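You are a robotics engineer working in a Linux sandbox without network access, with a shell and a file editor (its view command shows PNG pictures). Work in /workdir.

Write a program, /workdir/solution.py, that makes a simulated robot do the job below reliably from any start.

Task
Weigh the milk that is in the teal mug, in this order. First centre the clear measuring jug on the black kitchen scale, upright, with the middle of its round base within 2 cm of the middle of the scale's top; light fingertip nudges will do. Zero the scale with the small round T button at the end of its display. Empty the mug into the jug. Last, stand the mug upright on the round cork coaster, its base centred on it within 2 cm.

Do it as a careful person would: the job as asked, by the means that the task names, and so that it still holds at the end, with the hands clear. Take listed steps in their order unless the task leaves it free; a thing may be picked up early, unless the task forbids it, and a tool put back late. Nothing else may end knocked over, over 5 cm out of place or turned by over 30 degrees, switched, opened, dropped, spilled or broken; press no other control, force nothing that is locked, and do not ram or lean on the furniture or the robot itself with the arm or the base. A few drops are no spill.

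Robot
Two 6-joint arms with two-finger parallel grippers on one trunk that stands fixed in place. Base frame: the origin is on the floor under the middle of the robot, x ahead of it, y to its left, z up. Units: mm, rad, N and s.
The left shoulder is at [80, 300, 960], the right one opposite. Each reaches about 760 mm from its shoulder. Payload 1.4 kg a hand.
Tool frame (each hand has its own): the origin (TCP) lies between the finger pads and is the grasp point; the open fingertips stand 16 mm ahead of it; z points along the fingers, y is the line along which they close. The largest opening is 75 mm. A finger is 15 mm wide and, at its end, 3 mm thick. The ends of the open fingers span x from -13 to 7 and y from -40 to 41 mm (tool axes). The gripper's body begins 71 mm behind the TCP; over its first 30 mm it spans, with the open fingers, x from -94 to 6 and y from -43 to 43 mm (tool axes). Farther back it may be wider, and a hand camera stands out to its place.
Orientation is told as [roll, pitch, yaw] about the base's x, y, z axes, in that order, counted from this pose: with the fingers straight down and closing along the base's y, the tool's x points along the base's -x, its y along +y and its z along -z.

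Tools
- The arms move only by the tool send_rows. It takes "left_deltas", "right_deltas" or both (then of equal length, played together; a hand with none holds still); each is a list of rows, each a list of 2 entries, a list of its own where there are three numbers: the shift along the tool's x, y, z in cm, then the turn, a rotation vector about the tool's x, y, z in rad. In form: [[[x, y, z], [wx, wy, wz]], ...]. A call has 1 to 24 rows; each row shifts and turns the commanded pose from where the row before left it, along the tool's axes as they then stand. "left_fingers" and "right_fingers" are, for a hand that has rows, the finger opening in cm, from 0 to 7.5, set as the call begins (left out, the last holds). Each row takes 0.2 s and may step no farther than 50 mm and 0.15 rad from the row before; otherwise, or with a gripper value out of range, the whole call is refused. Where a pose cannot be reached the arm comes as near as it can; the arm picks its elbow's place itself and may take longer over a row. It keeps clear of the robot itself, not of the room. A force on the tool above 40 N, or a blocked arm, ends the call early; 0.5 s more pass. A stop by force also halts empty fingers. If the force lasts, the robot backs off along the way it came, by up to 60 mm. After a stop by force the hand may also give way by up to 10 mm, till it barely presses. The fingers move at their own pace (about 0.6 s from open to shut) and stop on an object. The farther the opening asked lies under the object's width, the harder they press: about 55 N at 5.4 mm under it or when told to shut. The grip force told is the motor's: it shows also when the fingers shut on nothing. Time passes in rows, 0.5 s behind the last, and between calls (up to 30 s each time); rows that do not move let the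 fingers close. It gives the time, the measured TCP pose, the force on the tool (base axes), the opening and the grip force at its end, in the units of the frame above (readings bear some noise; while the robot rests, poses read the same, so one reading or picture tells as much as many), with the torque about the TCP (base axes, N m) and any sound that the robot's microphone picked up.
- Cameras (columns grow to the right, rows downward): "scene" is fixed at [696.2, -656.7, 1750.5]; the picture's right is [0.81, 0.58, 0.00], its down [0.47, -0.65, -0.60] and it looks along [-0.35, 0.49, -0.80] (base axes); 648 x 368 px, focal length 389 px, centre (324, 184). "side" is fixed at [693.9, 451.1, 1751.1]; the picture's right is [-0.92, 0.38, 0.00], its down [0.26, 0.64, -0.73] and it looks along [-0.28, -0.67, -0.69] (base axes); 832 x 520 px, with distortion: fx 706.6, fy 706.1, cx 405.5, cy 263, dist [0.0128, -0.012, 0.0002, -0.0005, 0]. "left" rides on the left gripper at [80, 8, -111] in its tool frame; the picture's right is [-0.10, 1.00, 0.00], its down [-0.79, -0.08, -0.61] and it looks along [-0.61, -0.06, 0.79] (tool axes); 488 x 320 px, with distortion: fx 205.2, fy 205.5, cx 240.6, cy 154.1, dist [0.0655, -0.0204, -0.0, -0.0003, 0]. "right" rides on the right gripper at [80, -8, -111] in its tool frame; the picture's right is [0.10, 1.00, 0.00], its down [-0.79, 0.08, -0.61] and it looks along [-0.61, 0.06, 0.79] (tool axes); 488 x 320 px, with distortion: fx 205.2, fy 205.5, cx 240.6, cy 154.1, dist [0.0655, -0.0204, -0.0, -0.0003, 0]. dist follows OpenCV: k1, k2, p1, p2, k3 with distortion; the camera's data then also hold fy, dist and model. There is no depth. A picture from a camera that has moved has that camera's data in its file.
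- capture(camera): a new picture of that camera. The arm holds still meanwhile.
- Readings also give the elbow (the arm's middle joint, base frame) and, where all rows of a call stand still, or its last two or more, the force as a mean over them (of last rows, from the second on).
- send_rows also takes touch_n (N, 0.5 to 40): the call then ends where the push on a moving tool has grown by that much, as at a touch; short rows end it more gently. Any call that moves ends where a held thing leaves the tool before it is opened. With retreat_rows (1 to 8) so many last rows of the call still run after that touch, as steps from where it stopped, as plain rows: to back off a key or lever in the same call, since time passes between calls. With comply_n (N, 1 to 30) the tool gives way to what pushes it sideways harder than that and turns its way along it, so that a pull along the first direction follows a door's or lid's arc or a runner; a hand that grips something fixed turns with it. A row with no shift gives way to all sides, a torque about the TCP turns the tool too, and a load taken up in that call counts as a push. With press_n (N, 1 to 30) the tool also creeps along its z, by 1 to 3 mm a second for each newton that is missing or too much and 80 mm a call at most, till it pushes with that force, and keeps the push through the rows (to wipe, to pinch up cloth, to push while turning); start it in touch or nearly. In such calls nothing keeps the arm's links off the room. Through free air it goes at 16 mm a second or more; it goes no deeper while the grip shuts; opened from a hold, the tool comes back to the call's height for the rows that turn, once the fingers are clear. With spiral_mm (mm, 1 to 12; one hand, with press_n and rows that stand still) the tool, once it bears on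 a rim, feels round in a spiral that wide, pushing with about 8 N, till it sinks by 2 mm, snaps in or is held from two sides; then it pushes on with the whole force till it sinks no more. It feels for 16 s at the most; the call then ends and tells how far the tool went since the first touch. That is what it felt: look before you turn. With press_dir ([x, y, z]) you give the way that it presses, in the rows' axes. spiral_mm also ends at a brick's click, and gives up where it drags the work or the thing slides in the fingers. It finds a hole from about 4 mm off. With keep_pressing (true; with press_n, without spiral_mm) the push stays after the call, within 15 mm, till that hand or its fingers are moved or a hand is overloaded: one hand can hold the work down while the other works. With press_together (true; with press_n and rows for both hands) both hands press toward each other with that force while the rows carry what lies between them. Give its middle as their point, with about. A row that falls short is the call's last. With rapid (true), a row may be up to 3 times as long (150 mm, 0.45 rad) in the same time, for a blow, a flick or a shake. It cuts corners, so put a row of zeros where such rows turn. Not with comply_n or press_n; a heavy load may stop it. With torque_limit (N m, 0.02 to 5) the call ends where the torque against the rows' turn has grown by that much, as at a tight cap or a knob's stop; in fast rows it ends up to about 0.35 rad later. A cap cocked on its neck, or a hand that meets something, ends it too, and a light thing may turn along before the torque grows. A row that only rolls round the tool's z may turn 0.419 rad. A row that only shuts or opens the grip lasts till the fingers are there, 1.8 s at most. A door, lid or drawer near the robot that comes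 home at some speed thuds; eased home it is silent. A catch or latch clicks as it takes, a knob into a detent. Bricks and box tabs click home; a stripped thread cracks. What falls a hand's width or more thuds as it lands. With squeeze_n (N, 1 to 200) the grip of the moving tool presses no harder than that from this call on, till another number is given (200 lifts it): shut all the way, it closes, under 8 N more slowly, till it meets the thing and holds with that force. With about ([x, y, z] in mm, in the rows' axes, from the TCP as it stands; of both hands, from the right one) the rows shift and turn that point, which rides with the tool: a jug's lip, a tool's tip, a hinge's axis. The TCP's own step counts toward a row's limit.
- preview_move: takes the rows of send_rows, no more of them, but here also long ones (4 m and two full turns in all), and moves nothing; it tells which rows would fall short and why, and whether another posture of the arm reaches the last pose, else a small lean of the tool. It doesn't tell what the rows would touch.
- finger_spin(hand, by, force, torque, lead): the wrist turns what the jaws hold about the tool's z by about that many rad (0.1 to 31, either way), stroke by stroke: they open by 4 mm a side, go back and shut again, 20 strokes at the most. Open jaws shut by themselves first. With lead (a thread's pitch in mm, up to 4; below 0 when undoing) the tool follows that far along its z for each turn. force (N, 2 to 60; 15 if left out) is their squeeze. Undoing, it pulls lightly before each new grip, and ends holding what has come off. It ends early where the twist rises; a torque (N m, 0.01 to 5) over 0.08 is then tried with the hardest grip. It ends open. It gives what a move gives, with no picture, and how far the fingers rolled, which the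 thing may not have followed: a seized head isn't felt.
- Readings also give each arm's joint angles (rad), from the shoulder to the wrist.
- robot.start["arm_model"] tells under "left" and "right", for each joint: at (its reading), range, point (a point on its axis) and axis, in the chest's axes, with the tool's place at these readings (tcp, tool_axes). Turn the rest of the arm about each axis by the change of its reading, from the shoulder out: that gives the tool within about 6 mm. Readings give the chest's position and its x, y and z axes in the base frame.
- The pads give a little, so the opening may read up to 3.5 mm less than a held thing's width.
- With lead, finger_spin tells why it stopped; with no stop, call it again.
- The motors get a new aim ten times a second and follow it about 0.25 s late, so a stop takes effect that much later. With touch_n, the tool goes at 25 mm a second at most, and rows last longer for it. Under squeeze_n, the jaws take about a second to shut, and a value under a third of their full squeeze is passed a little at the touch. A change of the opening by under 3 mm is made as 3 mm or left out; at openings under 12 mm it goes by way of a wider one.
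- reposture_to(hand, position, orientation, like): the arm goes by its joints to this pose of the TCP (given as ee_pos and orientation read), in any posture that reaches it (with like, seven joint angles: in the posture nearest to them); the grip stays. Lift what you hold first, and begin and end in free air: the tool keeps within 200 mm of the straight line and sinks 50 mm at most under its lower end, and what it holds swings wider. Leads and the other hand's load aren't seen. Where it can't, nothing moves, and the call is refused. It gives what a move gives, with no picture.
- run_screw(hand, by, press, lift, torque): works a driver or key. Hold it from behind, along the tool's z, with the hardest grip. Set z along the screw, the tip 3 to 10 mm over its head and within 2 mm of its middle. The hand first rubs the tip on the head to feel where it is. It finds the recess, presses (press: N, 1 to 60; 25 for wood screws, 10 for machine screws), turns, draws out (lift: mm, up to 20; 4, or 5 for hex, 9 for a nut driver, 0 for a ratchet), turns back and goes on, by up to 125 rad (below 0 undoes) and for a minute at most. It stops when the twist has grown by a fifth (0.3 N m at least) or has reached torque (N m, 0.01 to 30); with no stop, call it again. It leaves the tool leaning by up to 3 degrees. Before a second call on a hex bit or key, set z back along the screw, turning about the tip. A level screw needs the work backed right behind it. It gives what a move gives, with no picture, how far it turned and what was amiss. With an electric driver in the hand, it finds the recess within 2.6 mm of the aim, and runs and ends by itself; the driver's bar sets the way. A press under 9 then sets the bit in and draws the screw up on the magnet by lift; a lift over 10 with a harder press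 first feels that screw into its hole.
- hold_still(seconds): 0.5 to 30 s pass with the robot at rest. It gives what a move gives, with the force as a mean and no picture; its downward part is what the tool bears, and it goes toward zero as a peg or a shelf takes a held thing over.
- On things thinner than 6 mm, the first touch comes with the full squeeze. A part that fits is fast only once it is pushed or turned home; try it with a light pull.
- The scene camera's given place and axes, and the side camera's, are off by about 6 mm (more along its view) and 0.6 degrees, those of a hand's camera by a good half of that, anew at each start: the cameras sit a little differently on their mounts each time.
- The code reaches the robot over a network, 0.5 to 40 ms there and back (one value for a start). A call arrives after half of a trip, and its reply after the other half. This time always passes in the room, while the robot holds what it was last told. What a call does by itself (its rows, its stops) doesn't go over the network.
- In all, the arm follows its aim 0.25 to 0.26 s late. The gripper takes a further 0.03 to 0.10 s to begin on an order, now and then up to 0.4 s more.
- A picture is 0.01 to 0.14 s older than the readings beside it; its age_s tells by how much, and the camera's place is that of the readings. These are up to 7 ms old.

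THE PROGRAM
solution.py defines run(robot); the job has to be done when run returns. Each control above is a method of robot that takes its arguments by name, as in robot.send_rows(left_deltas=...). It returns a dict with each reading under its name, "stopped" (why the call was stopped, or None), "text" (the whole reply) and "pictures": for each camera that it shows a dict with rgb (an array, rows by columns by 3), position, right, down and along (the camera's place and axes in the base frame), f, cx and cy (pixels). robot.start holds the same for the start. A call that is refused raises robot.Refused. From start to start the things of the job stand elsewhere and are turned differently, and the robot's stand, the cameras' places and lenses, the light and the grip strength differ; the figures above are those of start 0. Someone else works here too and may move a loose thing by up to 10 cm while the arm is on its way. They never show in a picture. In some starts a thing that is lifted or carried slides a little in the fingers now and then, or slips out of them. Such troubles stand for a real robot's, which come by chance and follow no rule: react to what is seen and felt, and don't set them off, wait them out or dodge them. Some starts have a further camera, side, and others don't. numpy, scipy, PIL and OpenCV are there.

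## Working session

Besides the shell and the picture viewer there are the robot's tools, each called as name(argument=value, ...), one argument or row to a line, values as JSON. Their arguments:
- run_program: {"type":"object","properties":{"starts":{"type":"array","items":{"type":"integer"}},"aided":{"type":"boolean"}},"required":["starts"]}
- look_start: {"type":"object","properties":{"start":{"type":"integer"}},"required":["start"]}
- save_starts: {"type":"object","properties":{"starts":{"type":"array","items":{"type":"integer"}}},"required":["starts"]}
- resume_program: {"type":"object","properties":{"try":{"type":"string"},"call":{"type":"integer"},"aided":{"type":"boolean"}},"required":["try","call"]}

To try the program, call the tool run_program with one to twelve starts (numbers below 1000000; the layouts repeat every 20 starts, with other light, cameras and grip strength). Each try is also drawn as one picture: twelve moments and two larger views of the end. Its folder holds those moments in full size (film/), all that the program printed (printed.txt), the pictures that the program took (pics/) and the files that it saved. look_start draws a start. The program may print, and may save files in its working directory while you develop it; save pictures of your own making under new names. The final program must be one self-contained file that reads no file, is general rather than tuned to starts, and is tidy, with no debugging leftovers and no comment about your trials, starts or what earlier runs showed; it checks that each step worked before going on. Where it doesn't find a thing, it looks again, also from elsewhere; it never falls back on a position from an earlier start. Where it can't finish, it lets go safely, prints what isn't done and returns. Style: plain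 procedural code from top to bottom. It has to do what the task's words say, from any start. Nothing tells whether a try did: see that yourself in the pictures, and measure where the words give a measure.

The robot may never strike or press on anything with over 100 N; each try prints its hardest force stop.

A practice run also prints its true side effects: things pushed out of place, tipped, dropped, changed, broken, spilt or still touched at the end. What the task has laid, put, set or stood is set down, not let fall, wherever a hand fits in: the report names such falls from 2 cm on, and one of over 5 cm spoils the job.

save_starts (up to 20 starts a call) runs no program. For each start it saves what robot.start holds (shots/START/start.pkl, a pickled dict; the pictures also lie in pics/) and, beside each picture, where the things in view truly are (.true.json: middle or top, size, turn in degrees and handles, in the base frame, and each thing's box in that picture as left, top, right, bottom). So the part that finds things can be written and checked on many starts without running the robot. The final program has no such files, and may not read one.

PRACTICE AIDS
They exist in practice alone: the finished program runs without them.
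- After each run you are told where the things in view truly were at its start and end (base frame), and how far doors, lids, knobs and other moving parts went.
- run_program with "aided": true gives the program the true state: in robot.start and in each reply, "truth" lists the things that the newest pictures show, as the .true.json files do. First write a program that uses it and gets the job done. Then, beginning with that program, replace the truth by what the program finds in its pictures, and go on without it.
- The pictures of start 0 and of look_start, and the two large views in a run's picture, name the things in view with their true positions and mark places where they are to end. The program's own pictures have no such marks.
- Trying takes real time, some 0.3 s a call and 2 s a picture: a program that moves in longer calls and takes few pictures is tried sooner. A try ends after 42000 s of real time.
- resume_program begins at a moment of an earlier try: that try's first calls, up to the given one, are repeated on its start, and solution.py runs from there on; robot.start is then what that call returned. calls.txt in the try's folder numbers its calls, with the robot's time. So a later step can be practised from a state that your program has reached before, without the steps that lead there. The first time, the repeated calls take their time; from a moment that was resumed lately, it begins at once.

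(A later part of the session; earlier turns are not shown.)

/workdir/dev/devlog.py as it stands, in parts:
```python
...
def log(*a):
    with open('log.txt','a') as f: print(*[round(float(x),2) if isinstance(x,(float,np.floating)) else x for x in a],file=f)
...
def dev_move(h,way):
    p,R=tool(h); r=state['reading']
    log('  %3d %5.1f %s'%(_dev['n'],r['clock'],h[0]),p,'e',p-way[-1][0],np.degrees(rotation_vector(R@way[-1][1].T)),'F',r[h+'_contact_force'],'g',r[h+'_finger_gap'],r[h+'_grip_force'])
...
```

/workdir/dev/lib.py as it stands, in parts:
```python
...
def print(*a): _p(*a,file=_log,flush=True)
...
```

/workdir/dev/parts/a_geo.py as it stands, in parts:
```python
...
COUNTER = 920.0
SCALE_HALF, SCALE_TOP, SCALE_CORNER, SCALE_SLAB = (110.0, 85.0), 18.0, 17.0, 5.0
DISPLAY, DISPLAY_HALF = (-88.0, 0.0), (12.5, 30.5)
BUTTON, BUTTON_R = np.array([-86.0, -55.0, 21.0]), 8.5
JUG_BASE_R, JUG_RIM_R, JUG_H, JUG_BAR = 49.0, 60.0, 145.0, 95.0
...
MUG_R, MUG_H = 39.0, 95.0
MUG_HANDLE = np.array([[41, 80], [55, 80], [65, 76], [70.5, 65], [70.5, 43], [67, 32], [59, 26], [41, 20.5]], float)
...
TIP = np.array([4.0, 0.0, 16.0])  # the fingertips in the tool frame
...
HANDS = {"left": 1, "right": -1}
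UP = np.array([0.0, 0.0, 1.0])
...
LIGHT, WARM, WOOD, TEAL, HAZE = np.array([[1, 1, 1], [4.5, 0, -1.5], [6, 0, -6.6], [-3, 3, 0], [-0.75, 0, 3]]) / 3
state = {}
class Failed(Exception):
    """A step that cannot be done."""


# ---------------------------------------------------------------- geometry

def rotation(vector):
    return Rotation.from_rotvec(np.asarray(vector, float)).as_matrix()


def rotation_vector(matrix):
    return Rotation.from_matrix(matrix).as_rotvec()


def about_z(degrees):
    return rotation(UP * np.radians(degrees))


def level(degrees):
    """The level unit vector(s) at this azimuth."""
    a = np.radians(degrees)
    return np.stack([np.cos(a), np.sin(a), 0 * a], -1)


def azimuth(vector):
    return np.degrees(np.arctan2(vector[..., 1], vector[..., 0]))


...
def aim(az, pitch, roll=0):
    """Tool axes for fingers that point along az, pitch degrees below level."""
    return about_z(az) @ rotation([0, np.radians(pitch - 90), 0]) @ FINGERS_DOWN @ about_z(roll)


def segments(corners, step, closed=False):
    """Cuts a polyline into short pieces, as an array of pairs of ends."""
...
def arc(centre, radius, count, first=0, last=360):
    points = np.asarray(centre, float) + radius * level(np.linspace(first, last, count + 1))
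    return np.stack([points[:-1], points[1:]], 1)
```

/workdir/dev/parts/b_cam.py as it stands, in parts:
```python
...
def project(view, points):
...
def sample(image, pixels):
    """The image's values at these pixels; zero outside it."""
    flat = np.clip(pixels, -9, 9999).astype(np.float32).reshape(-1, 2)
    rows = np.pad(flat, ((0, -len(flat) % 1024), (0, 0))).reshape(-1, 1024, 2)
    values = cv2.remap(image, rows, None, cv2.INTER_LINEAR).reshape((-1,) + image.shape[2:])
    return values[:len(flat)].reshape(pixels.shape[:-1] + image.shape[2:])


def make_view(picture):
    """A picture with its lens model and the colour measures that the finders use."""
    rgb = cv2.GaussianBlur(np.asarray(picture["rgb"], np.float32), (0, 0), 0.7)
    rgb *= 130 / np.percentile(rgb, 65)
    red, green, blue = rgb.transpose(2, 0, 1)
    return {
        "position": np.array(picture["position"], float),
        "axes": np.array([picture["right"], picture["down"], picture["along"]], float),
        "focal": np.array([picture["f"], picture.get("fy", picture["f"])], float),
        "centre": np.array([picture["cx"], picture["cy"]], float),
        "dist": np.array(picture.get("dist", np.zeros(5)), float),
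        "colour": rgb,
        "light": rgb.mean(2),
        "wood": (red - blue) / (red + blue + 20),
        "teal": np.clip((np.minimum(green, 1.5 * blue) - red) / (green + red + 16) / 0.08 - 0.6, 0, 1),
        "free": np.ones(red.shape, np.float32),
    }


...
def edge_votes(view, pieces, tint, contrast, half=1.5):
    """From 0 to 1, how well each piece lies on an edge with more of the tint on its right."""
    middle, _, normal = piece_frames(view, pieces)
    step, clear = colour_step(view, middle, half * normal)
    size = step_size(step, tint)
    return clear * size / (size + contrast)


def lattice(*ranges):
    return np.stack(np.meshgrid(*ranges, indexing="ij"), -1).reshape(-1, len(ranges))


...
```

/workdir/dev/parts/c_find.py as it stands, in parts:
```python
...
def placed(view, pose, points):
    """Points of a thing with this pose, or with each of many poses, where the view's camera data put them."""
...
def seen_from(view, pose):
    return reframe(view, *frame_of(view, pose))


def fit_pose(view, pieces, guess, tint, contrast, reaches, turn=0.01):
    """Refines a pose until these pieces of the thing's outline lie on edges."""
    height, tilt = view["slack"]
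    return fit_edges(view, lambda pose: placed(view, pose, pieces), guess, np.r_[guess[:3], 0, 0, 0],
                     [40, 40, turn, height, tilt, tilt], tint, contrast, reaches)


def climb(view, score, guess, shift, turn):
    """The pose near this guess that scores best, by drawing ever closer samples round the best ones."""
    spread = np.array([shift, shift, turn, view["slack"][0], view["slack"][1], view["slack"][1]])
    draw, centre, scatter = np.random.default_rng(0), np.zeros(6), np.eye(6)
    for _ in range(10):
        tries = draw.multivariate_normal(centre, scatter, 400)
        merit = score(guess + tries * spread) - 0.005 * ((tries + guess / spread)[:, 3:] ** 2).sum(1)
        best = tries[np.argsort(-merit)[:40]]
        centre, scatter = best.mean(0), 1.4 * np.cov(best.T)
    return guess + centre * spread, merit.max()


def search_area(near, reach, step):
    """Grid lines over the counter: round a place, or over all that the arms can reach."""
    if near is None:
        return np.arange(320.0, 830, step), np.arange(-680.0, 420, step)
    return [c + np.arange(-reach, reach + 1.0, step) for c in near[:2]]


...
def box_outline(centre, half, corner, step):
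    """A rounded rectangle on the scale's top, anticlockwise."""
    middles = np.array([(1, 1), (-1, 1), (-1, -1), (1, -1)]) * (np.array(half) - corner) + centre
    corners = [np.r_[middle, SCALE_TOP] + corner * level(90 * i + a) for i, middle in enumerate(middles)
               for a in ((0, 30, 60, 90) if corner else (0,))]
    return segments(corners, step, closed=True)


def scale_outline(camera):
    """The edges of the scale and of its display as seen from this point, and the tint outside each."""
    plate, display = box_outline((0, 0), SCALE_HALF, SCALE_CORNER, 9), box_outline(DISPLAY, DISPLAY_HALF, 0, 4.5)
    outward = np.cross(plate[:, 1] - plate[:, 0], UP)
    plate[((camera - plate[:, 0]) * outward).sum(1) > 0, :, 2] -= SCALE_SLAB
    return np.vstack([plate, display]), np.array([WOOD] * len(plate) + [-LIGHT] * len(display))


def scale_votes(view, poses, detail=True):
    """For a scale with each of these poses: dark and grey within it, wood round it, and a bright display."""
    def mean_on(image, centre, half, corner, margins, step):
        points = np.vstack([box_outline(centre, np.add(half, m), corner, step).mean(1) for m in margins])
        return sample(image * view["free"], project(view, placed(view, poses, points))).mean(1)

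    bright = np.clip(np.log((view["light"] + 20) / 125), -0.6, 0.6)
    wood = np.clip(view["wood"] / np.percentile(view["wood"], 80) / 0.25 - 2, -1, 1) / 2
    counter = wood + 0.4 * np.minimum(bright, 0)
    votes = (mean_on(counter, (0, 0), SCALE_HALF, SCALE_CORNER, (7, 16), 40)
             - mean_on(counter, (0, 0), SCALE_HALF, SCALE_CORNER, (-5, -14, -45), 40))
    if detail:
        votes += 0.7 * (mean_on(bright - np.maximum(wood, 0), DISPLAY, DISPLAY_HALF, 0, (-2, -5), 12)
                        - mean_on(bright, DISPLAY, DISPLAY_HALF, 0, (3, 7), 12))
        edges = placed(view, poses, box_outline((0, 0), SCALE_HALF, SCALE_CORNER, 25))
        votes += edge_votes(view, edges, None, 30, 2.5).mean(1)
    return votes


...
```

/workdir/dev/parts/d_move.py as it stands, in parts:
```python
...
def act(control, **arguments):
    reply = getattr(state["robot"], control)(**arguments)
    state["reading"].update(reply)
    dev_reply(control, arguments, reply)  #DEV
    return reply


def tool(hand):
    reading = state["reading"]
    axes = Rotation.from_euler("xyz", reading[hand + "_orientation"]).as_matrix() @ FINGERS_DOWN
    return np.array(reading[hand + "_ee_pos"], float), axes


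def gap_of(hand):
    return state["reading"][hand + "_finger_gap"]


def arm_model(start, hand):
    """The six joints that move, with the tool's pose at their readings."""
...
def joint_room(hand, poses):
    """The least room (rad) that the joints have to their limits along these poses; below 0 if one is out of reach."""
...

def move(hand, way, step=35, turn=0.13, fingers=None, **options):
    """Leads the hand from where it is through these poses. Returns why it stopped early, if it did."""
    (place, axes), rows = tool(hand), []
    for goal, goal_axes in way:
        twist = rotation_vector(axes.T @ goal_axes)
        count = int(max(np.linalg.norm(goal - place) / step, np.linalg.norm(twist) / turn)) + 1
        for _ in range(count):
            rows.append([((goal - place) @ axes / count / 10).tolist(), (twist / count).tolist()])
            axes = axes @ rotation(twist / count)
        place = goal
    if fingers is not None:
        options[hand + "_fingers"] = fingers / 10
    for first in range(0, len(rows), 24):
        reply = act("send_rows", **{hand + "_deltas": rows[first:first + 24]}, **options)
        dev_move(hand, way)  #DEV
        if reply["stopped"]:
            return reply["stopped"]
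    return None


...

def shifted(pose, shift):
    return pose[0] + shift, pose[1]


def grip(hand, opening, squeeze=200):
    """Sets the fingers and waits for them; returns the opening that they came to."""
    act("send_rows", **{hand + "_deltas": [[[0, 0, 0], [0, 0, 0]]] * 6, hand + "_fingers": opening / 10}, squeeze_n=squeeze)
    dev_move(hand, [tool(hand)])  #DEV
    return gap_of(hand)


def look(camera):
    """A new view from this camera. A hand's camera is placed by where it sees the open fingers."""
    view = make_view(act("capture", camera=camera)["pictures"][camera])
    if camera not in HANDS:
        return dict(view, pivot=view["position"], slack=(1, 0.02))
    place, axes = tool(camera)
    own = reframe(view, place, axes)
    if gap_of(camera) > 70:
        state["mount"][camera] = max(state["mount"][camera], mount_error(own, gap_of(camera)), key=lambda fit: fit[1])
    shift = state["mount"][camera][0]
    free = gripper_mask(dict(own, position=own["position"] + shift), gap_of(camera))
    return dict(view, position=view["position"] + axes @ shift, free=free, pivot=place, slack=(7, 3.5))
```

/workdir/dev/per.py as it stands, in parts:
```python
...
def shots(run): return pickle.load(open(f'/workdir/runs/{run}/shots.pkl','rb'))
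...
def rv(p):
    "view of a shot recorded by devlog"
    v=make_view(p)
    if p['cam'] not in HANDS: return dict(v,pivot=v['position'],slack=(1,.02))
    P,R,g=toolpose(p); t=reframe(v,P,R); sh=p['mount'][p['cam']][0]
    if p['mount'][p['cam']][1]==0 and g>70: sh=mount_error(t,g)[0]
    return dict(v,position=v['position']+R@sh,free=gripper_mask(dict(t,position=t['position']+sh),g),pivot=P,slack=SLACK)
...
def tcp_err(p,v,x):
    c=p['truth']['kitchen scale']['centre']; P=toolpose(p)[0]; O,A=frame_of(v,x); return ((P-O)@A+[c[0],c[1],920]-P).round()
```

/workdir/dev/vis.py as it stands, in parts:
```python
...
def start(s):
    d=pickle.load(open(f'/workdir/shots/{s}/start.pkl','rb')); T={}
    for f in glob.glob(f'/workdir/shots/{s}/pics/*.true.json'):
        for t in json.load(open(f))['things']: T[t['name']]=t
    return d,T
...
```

View /tmp/a.png

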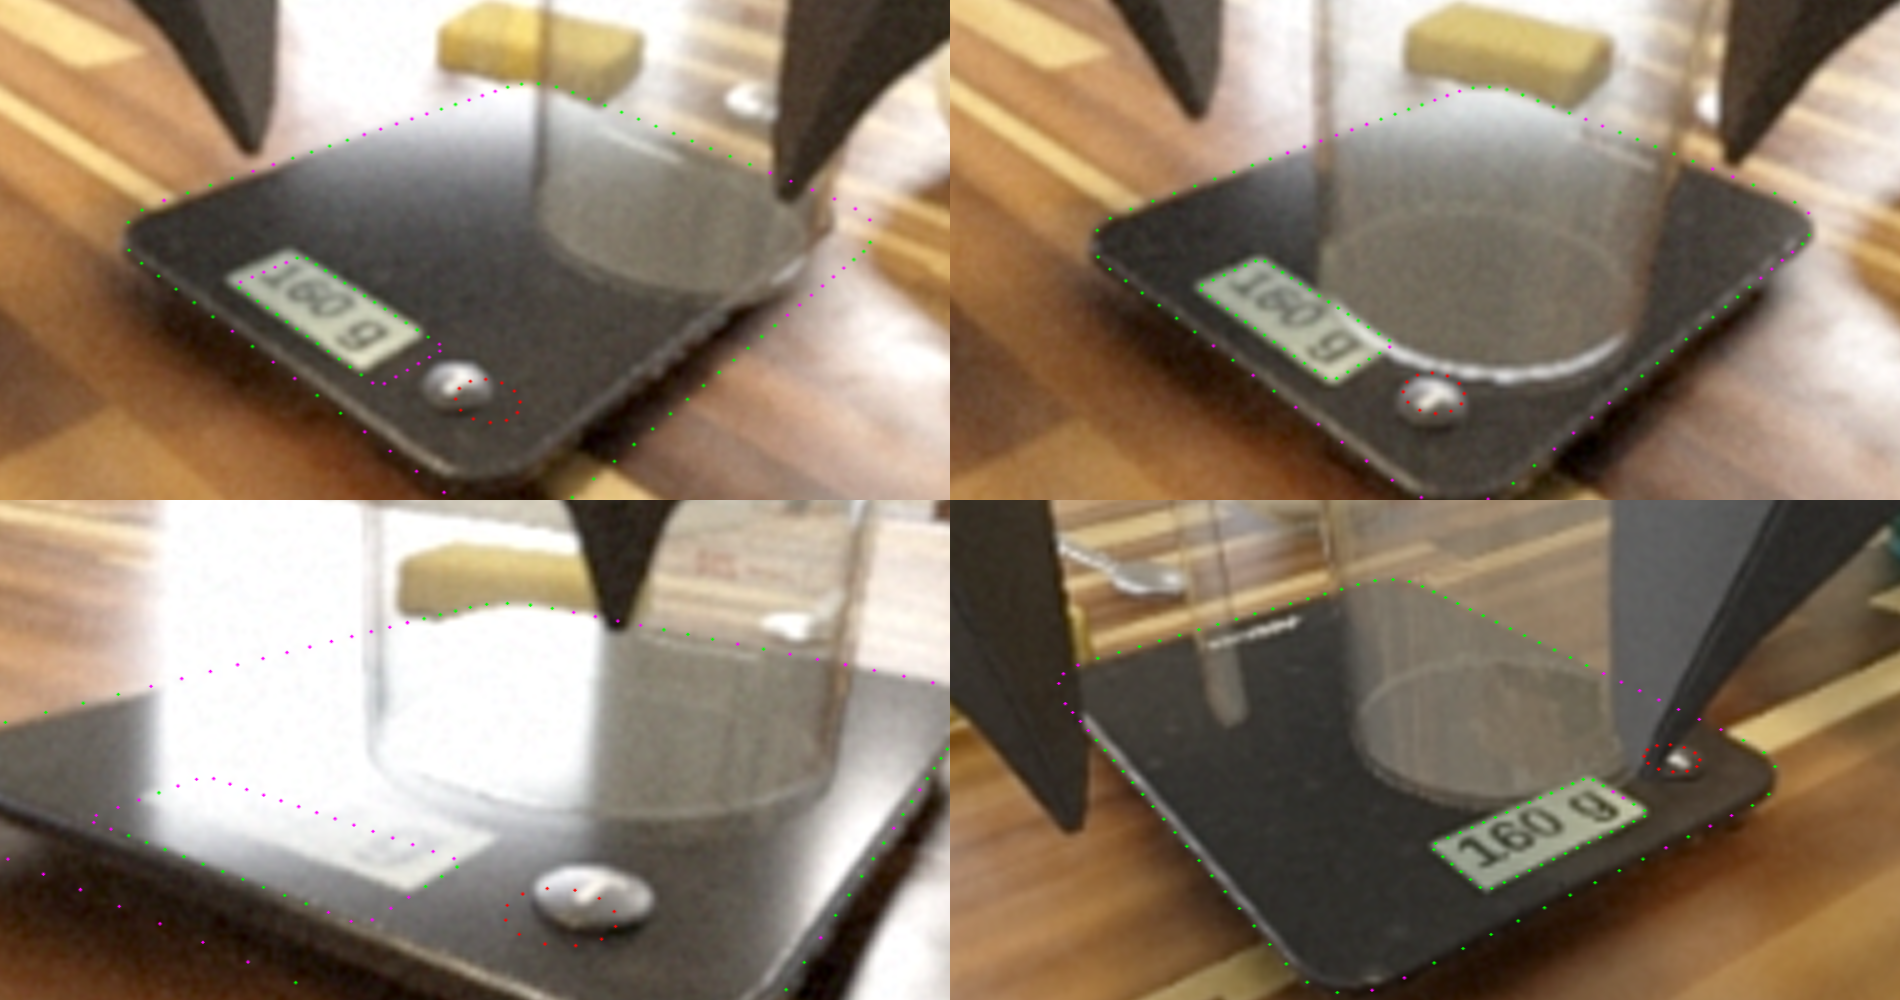

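```bash
cd /workdir/dev; python3 - <<'E'
p='parts/c_find.py'; s=open(p).read()
a=s.index('def scale_votes')
s=s[:a]+'''def scale_votes(view, poses, detail=2):
    """For a scale with each of these poses: dark and grey within it, wood round it, a bright display, sharp edges."""
    def mean_on(image, centre, half, corner, margins, step):
        points = np.vstack([box_outline(centre, np.add(half, m), corner, step).mean(1) for m in margins])
        return sample(image * view["free"], project(view, placed(view, poses, points))).mean(1)

    def edges_on(pieces, tint, half):
        return edge_votes(view, placed(view, poses, pieces), tint, 30, half).mean(1)

    bright = np.clip(np.log((view["light"] + 20) / 125), -0.6, 0.6)
    wood = np.clip(view["wood"] / view["woodiness"] / 0.25 - 2, -1, 1) / 2
    counter = wood + 0.4 * np.minimum(bright, 0)
    votes = (mean_on(counter, (0, 0), SCALE_HALF, SCALE_CORNER, (7, 16), 40)
             - mean_on(counter, (0, 0), SCALE_HALF, SCALE_CORNER, (-5, -14, -45), 40))
    if detail:
        votes += 0.7 * (mean_on(bright - np.maximum(wood, 0), DISPLAY, DISPLAY_HALF, 0, (-2, -5), 12)
                        - mean_on(bright, DISPLAY, DISPLAY_HALF, 0, (3, 7), 12))
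        votes += edges_on(box_outline((0, 0), SCALE_HALF, SCALE_CORNER, 25), None, 2.5)
    if detail > 1:
        votes = 0.4 * votes + 0.8 * edges_on(box_outline(DISPLAY, DISPLAY_HALF, 0, 70).repeat(3, 0) * 1, -LIGHT, 1.5) \\
            + 0.4 * edges_on(arc(BUTTON - UP, BUTTON_R, 8), None, 1.5)
    return votes


def find_scale(view, near=None):
    """The scale's pose, a grey plate on wood with a bright display at one end, and how well it fits."""
    tilts = np.unique(np.round(view["slack"][1] * np.array([-1.0, 0, 1])))
    poses = lattice(*search_area(near, 120, 15), np.arange(-90.0, 90, 15), [0.0], [0.0], tilts)
    rough = [climb(view, lambda tries: scale_votes(view, tries, 1), guess + [0, 0, flip, 0, 0, 0], 12, 8)
             for guess in peaks_of(poses, scale_votes(view, poses, 0), 4, 40) for flip in (0, 180)]
    best = [pose for pose, _ in sorted(rough, key=lambda c: -c[1])[:2]]
    best += [climb(view, lambda tries: scale_votes(view, tries), pose, 7, 2, 0.4)[0] for pose in best]
    return max((fit_scale(view, pose) for pose in best), key=lambda fit: fit[1])


def fit_scale(view, guess):
    pieces, tints = scale_outline(seen_from(view, guess)["position"])
    pose, found = fit_pose(view, pieces, guess, tints, 12, (3, 2), 10)
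    support = (found[tints[:, 0] > 0].mean() + found[tints[:, 0] < 0].mean()) / 2
    return pose, (support + scale_votes(view, pose[None])[0] / 1.6) / 2
'''
s=s.replace('''box_outline(DISPLAY, DISPLAY_HALF, 0, 70).repeat(3, 0) * 1''','''display''').replace('''        votes = 0.4 * votes + 0.8''','''        display = np.vstack([segments(side, np.linalg.norm(side[1] - side[0]) / 4) for side in box_outline(DISPLAY, DISPLAY_HALF, 0, 99)])
        votes = 0.4 * votes + 0.8''')
s=s.replace('def climb(view, score, guess, shift, turn):','def climb(view, score, guess, shift, turn, start=1.0):').replace('np.zeros(6), np.eye(6)','np.zeros(6), np.diag([1, 1, 1, start, start ** 2, start ** 2])')
open(p,'w').write(s)
p='parts/b_cam.py'; s=open(p).read()
s=s.replace('''    return {
        "position": np.array(picture''','''    wood = (red - blue) / (red + blue + 20)
    return {
        "position": np.array(picture''').replace('''        "wood": (red - blue) / (red + blue + 20),
''','''        "wood": wood,
        "woodiness": np.percentile(wood, 80),
''')
open(p,'w').write(s)
E
cat > t32.py <<'E'
from per import *
import time; t=time.time()
for run in ('007_start6','008_start6'):
  for i,p in enumerate(shots(run)):
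    if p['cam'] in HANDS and (p['read'][p['cam']+'_finger_gap']>70 and i<12 or p['tag']=='hover'):
        v=rv(p); x,a=find_scale(v,p['truth']['kitchen scale']['centre']); print(run,i,p['cam'],p['tag'],tcp_err(p,v,x),x[2:],round(a,2))
print(time.time()-t)
E
cat > t33.py <<'E'
from per import *
d,T=start(0); state['arm']={h:arm_model(d,h) for h in HANDS}
def tip_at(p,az,pitch,roll=0):
    R=aim(az,pitch,roll); return np.asarray(p,float)-R@TIP,R
for sc in ([650,0],[600,-50]):
  j=np.r_[sc,938.]+[38,-45,0]
  for az in (25,35,45,55,65,75):
    o=[]
    for up in (0,30):
      ok=[b for b in range(10,50,2) if joint_room('right',[tip_at(j+57.5*level(az+90)+UP*(125+up)+level(az)*min(20,10/np.tan(np.radians(b))),az,b,-4)])>.04]
      o.append((ok[0],ok[-1]) if ok else None)
    print(sc,az,o)
E
export OMP_NUM_THREADS=1; python3 t32.py >/tmp/o0 & python3 t33.py; wait; cat /tmp/o0
```

```text
[650, 0] 25 [(10, 20), (10, 16)]
[650, 0] 35 [(10, 22), (10, 18)]
[650, 0] 45 [(10, 22), (10, 20)]
[650, 0] 55 [(10, 22), (10, 18)]
[650, 0] 65 [(10, 18), (10, 16)]
[650, 0] 75 [(10, 14), (10, 10)]
[600, -50] 25 [(10, 36), (10, 30)]
[600, -50] 35 [(10, 36), (10, 32)]
[600, -50] 45 [(10, 36), (10, 32)]
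[600, -50] 55 [(10, 36), (10, 32)]
[600, -50] 65 [(10, 32), (10, 28)]
[600, -50] 75 [(10, 26), (10, 22)]
007_start6 0 left L1 [-5. -0.  0.] [-3.2 -0.   0.5  2.1] 0.92
007_start6 8 left out [-5. -2. -1.] [-3.4  1.1  0.3  2.1] 0.7
007_start6 9 right R2 [-9.  4.  4.] [-0.5 -3.8  0.7  2.7] 0.77
007_start6 10 right hover [-7.  4.  1.] [-1.4 -1.   1.   2.1] 0.67
007_start6 11 right hover [6. 3. 4.] [-1.4 -4.4  0.9  2.1] 0.54
008_start6 0 left L1 [-5. -0. -1.] [-3.3  0.7  0.1  2.1] 0.79
008_start6 1 right R2 [-3. -3.  3.] [-1.9 -3.3 -0.1  2.3] 0.88
008_start6 3 left pre [-4. -0. -1.] [-3.2  1.3  0.3  2.2] 0.76
008_start6 4 left in [-5. -1. -1.] [-3.3  1.2  0.3  2.2] 0.76
008_start6 6 left in [-5. -1. -1.] [-3.3  0.8  0.1  2.2] 0.77
008_start6 8 left shift [-5. -1. -1.] [-3.6  0.7  0.   2.2] 0.76
008_start6 9 left shift [-5. -1. -0.] [-3.4  0.5 -0.   2.2] 0.74
008_start6 10 left out [-5. -1. -2.] [-3.5  1.5  0.3  2.2] 0.76
008_start6 11 right out [-8. -1.  7.] [-1.8 -6.7  0.5  2.4] 0.88
008_start6 12 right hover [-8.  0.  4.] [-0.4 -4.5  0.9  2.5] 0.61
008_start6 13 right hover [13. 31. -0.] [6.3 0.2 1.4 2.6] 0.42
33.48542094230652
```

```bash
cd /workdir/dev; python3 - <<'E'
p='parts/d_move.py'; s=open(p).read()
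a=s.index('def move('); b=s.index('def look(')
s=s[:a]+'''def shifted(pose, shift):
    return pose[0] + shift, pose[1]


def between(start, way, step, turn):
    """Poses from the start through the way, at most step mm and turn rad apart."""
    (place, axes), poses = start, []
    for goal, goal_axes in way:
        twist = rotation_vector(axes.T @ goal_axes)
        count = int(max(np.linalg.norm(goal - place) / step, np.linalg.norm(twist) / turn)) + 1
        poses += [(place + (goal - place) * s, axes @ rotation(twist * s)) for s in np.arange(1, count + 1) / count]
        place, axes = goal, goal_axes
    return poses


def move(hand, way, step=35, turn=0.13, fingers=None):
    """Commands these poses in turn; returns what was heard meanwhile."""
    poses = [state["command"][hand]] + between(state["command"][hand], way, step, turn)
    rows = [[((b - a) @ axes / 10).tolist(), rotation_vector(axes.T @ next_axes).tolist()]
            for (a, axes), (b, next_axes) in zip(poses, poses[1:])]
    options, heard = {} if fingers is None else {hand + "_fingers": fingers / 10}, ""
    for first in range(0, len(rows), 24):
        reply = act("send_rows", **{hand + "_deltas": rows[first:first + 24]}, **options)
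        dev_move(hand, way)  #DEV
        heard += str(reply.get("heard", ""))
        state["command"][hand] = poses[min(first + 24, len(rows))]
        if reply["stopped"] or any("out of reach" in key for key in reply):
            state["command"][hand] = tool(hand)
        if reply["stopped"]:
            raise Stopped(f"the {hand} arm was stopped: {reply['stopped']}")
    return heard


def go(hand, way, within=3.0, **options):
    """Moves along the way, then makes up for what the soft joints leave to go; a load's sag is kept in mind."""
    goal, goal_axes = way[-1]
    lead, twist = state["sag"] if hand == state["hand"] and state["held"] else (np.zeros(3), np.zeros(3))
    for _ in range(4):
        move(hand, [(place + lead, rotation(twist) @ axes) for place, axes in way], **options)
        place, axes = tool(hand)
        miss, skew = goal - place, rotation_vector(goal_axes @ axes.T)
        log("      miss", miss, np.degrees(skew), "lead", lead, np.degrees(twist)) if state["held"] else 0  #DEV
        if max(np.linalg.norm(miss), 120 * np.linalg.norm(skew)) < within:
            break
        limit = 45 if state["held"] else 15
        lead, twist, way = np.clip(lead + miss, -limit, limit), np.clip(twist + skew, -limit / 250, limit / 250), way[-1:]
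    if hand == state["hand"]:
        state["sag"] = lead, twist


def grip(hand, opening, squeeze=200):
    """Sets the fingers and waits for them; returns the opening that they came to."""
    act("send_rows", **{hand + "_deltas": [[[0, 0, 0], [0, 0, 0]]] * 2, hand + "_fingers": opening / 10}, squeeze_n=squeeze)
    dev_move(hand, [tool(hand)])  #DEV
    return gap_of(hand)


def fingertip_pose(thing, point, az, pitch, roll=0):
    """The hand's pose with the fingertips at this point, counted from a thing's origin along the level axes."""
    axes = thing["tilt"] @ aim(az, pitch, roll)
    return thing["origin"] + thing["tilt"] @ point - axes @ TIP, axes


def hand_points(gap):
    """Points on the fingers, the gripper's body, the camera and the wrist, in the tool frame."""
    finger = np.vstack([np.linspace(TIP, root, 7) for root in ([7, 0, -70], [7, 23, -70], [-94, 0, -70])]) + [0, gap / 2, 0]
    return np.vstack([finger, finger * [1, -1, 1],
                      lattice(np.linspace(-94, 8, 5), np.linspace(-52, 52, 5), [-101, -71]),
                      lattice([62, 98], [-24, 0, 24], [-129, -93]),
                      lattice([-85, -44, -5], [-38, 0, 38], [-260, -200, -140])])


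def mug_points():
    """Points on the mug and its handle, in its own frame."""
    wall = np.vstack([arc(UP * z, MUG_R, 14)[:, 0] for z in np.linspace(0, MUG_H, 5)])
    return np.vstack([wall, MUG_HANDLE[:, :1] * [1.07, 0, 0] + MUG_HANDLE[:, 1:] * UP])


def clearance(poses, gap, ignore=()):
    """The least distance between the hand, with what it holds, and the counter and the things known to be on it."""
    own = hand_points(gap)
    if state["held"]:
        own = np.vstack([own, mug_points() @ state["held"][1].T + state["held"][0]])
    points = np.vstack([own @ axes.T + place for place, axes in poses])
    things, distances = state["things"], [] if "counter" in ignore else [points[:, 2] - COUNTER]
    posts = [(things[name]["origin"], radius, height) for name, radius, height in
             (("jug", JUG_RIM_R + 3, JUG_H), ("mug", MUG_R + 3, MUG_H), ("other hand", 95, 400))
             if name in things and name not in ignore]
    posts += [(things[name]["origin"] + reach * level(things[name]["yaw"] + side), 14, height) for name, side, reach, height in
              (("jug", 0, JUG_BAR - 8, JUG_H - 7), ("jug", 180, JUG_RIM_R - 2, JUG_H), ("mug", 0, 63, MUG_H - 10))
              if name in things and name not in ignore and things[name]["yaw"] is not None]
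    beyond = [(np.linalg.norm((points - origin)[:, :2], axis=1) - radius, points[:, 2] - origin[2] - height)
              for origin, radius, height in posts]
    if "scale" in things and "scale" not in ignore:
        local = (points - things["scale"]["origin"]) @ about_z(things["scale"]["yaw"])
        beyond.append(((np.abs(local[:, :2]) - SCALE_HALF).max(1), local[:, 2] - SCALE_TOP))
    distances += [np.where((aside > 0) & (above > 0), np.hypot(aside, above), np.maximum(aside, above)) for aside, above in beyond]
    return np.min(distances)


def possible(hand, poses, gap, margin=12, ignore=()):
    return clearance(poses, gap, ignore) > margin and joint_room(hand, poses) > 0.04


def travel(hand, goal, gap=None, within=8.0, step=35):
    """Takes the hand to a pose through free air: straight if that is clear, else drawn back and over the things."""
    start, width = tool(hand), max(gap or 0, gap_of(hand))
    ignore = () if hand == state["hand"] else ("other hand",)
    margin = min(25, clearance([start], width, ignore) - 2, clearance([goal], width, ignore) - 2)
    shoulder = state["arm"][hand]["point"][0]
    for back, up in ((0, 0), (0, 40), (60, 20), (60, 70), (130, 40), (130, 110)):
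        way = [shifted(pose, up * UP - back * level(azimuth(pose[0] - shoulder))) for pose in (start, goal) if back or up] + [goal]
        if clearance(between(start, way, 15, 0.1), width, ignore) > margin and joint_room(hand, between(start, way, 90, 0.5)) > 0:
            log("   travel", back, up)  #DEV
            return go(hand, way, within, step=step, fingers=gap)
    raise Failed(f"there is no free way for the {hand} hand")


'''+s[b:]
open(p,'w').write(s)
p='parts/a_geo.py'; s=open(p).read()
s=s.replace('''    """A step that cannot be done."""
''','''    """A step that cannot be done."""


class Stopped(Failed):
    """A move that the robot ended early."""
''')
open(p,'w').write(s)
E
cat > t34.py <<'E'
from per import *
def log(*a): pass
d,T=start(0); state.update(arm={h:arm_model(d,h) for h in HANDS},hand='right',held=None,things={})
I=np.eye(3)
def pour_poses(jug, held, facing, lip, tilts=(25,40,55,70,85,100,110)):
    poses=[]
    for tilt in tilts:
        t=np.radians(tilt); axes=rotation(np.cross(UP,level(facing))*t)@about_z(facing-lip)
        over=jug+UP*(JUG_H+20+np.clip(42/np.tan(t),0,MUG_H*max(0,np.cos(t))))-25*level(facing)
        ta=axes@held[1].T; poses.append((over-axes@(MUG_R*level(lip)+UP*MUG_H)-ta@held[0],ta))
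    return poses
import time
for pitch,tz in ((34,36),(30,42),(27,46)):
  G=fingertip_pose(dict(origin=np.zeros(3),tilt=I),np.array([46,0,tz]),180,pitch); held=(-G[0]@G[1],G[1].T); state['held']=held
  for sc in ([650,0],[600,-50],[550,-100],[500,-50],[500,0],[500,-150]):
    jug=np.r_[sc,938.]; state['things']=dict(jug=dict(origin=jug,yaw=85)); res=[]; t=time.time()
    for phi in (45,60,75,90,105,120,-60,-75,-90,-105,-120):
        for az in range(-20,81,10):
            P=pour_poses(jug,held,az+phi,180+phi); c=clearance(P,10)
            if c>8: res.append((round(joint_room('right',P),2),az,phi,int(c)))
    res.sort(reverse=True); f=lambda r:' '.join(f'{a:.2f}/az{b}/p{c}/c{d}' for a,b,c,d in r)
    print(pitch,sc,f([r for r in res if r[2]>0][:3]),'|',f([r for r in res if r[2]<0][:2]),round(time.time()-t,1))
E
python3 t34.py
```

```text
34 [650, 0] -1.00/az80/p90/c10 -1.00/az80/p75/c17 -1.00/az80/p60/c17 | -1.00/az80/p-60/c17 -1.00/az80/p-75/c17 0.6
34 [600, -50] 0.13/az40/p90/c10 0.08/az20/p75/c15 0.07/az30/p90/c10 | 0.09/az30/p-75/c16 0.07/az20/p-75/c17 0.6
34 [550, -100] 0.31/az40/p60/c16 0.24/az60/p90/c10 0.19/az50/p90/c10 | 0.24/az10/p-60/c17 0.24/az0/p-60/c17 0.6
34 [500, -50] 0.34/az50/p60/c17 0.26/az70/p90/c10 0.21/az60/p90/c10 | 0.35/az10/p-60/c17 0.21/az0/p-60/c17 0.6
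34 [500, 0] 0.30/az50/p60/c17 0.23/az70/p90/c10 0.18/az60/p90/c10 | 0.28/az20/p-60/c17 0.16/az10/p-60/c17 0.6
34 [500, -150] 0.35/az40/p60/c16 0.33/az70/p90/c10 0.27/az60/p90/c10 | 0.31/az0/p-60/c17 0.24/az-10/p-60/c10 0.6
30 [650, 0] -1.00/az80/p90/c18 -1.00/az80/p75/c17 -1.00/az80/p60/c17 | -1.00/az80/p-60/c17 -1.00/az80/p-75/c17 0.6
30 [600, -50] 0.18/az50/p90/c18 0.16/az20/p75/c15 0.14/az40/p90/c18 | 0.16/az30/p-75/c17 0.12/az40/p-75/c17 0.6
30 [550, -100] 0.40/az40/p60/c16 0.25/az50/p60/c17 0.25/az30/p60/c16 | 0.36/az0/p-60/c17 0.31/az10/p-60/c17 0.6
30 [500, -50] 0.42/az50/p60/c17 0.27/az40/p60/c16 0.26/az70/p90/c18 | 0.41/az10/p-60/c17 0.26/az20/p-60/c17 0.6
30 [500, 0] 0.36/az50/p60/c17 0.29/az60/p60/c17 0.23/az70/p90/c18 | 0.34/az20/p-60/c17 0.31/az10/p-60/c17 0.6
30 [500, -150] 0.41/az40/p60/c16 0.33/az70/p90/c18 0.27/az60/p90/c18 | 0.37/az0/p-60/c17 0.27/az-10/p-60/c10 0.6
27 [650, 0] 0.26/az30/p105/c10 0.17/az20/p105/c10 0.07/az10/p105/c10 | 0.11/az40/p-105/c10 -1.00/az80/p-60/c17 0.7
27 [600, -50] 0.26/az50/p105/c10 0.26/az40/p105/c10 0.26/az30/p105/c10 | 0.20/az30/p-75/c17 0.17/az40/p-75/c17 0.6
27 [550, -100] 0.45/az40/p60/c16 0.30/az30/p60/c16 0.27/az50/p60/c17 | 0.37/az0/p-60/c17 0.36/az10/p-60/c17 0.6
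27 [500, -50] 0.43/az50/p60/c17 0.32/az40/p60/c16 0.26/az70/p90/c18 | 0.45/az10/p-60/c17 0.31/az20/p-60/c17 0.6
27 [500, 0] 0.41/az50/p60/c17 0.30/az60/p60/c17 0.28/az40/p60/c16 | 0.39/az20/p-60/c17 0.33/az10/p-60/c17 0.6
27 [500, -150] 0.45/az40/p60/c16 0.33/az70/p90/c18 0.30/az30/p60/c16 | 0.42/az0/p-60/c17 0.29/az-10/p-60/c10 0.6
```

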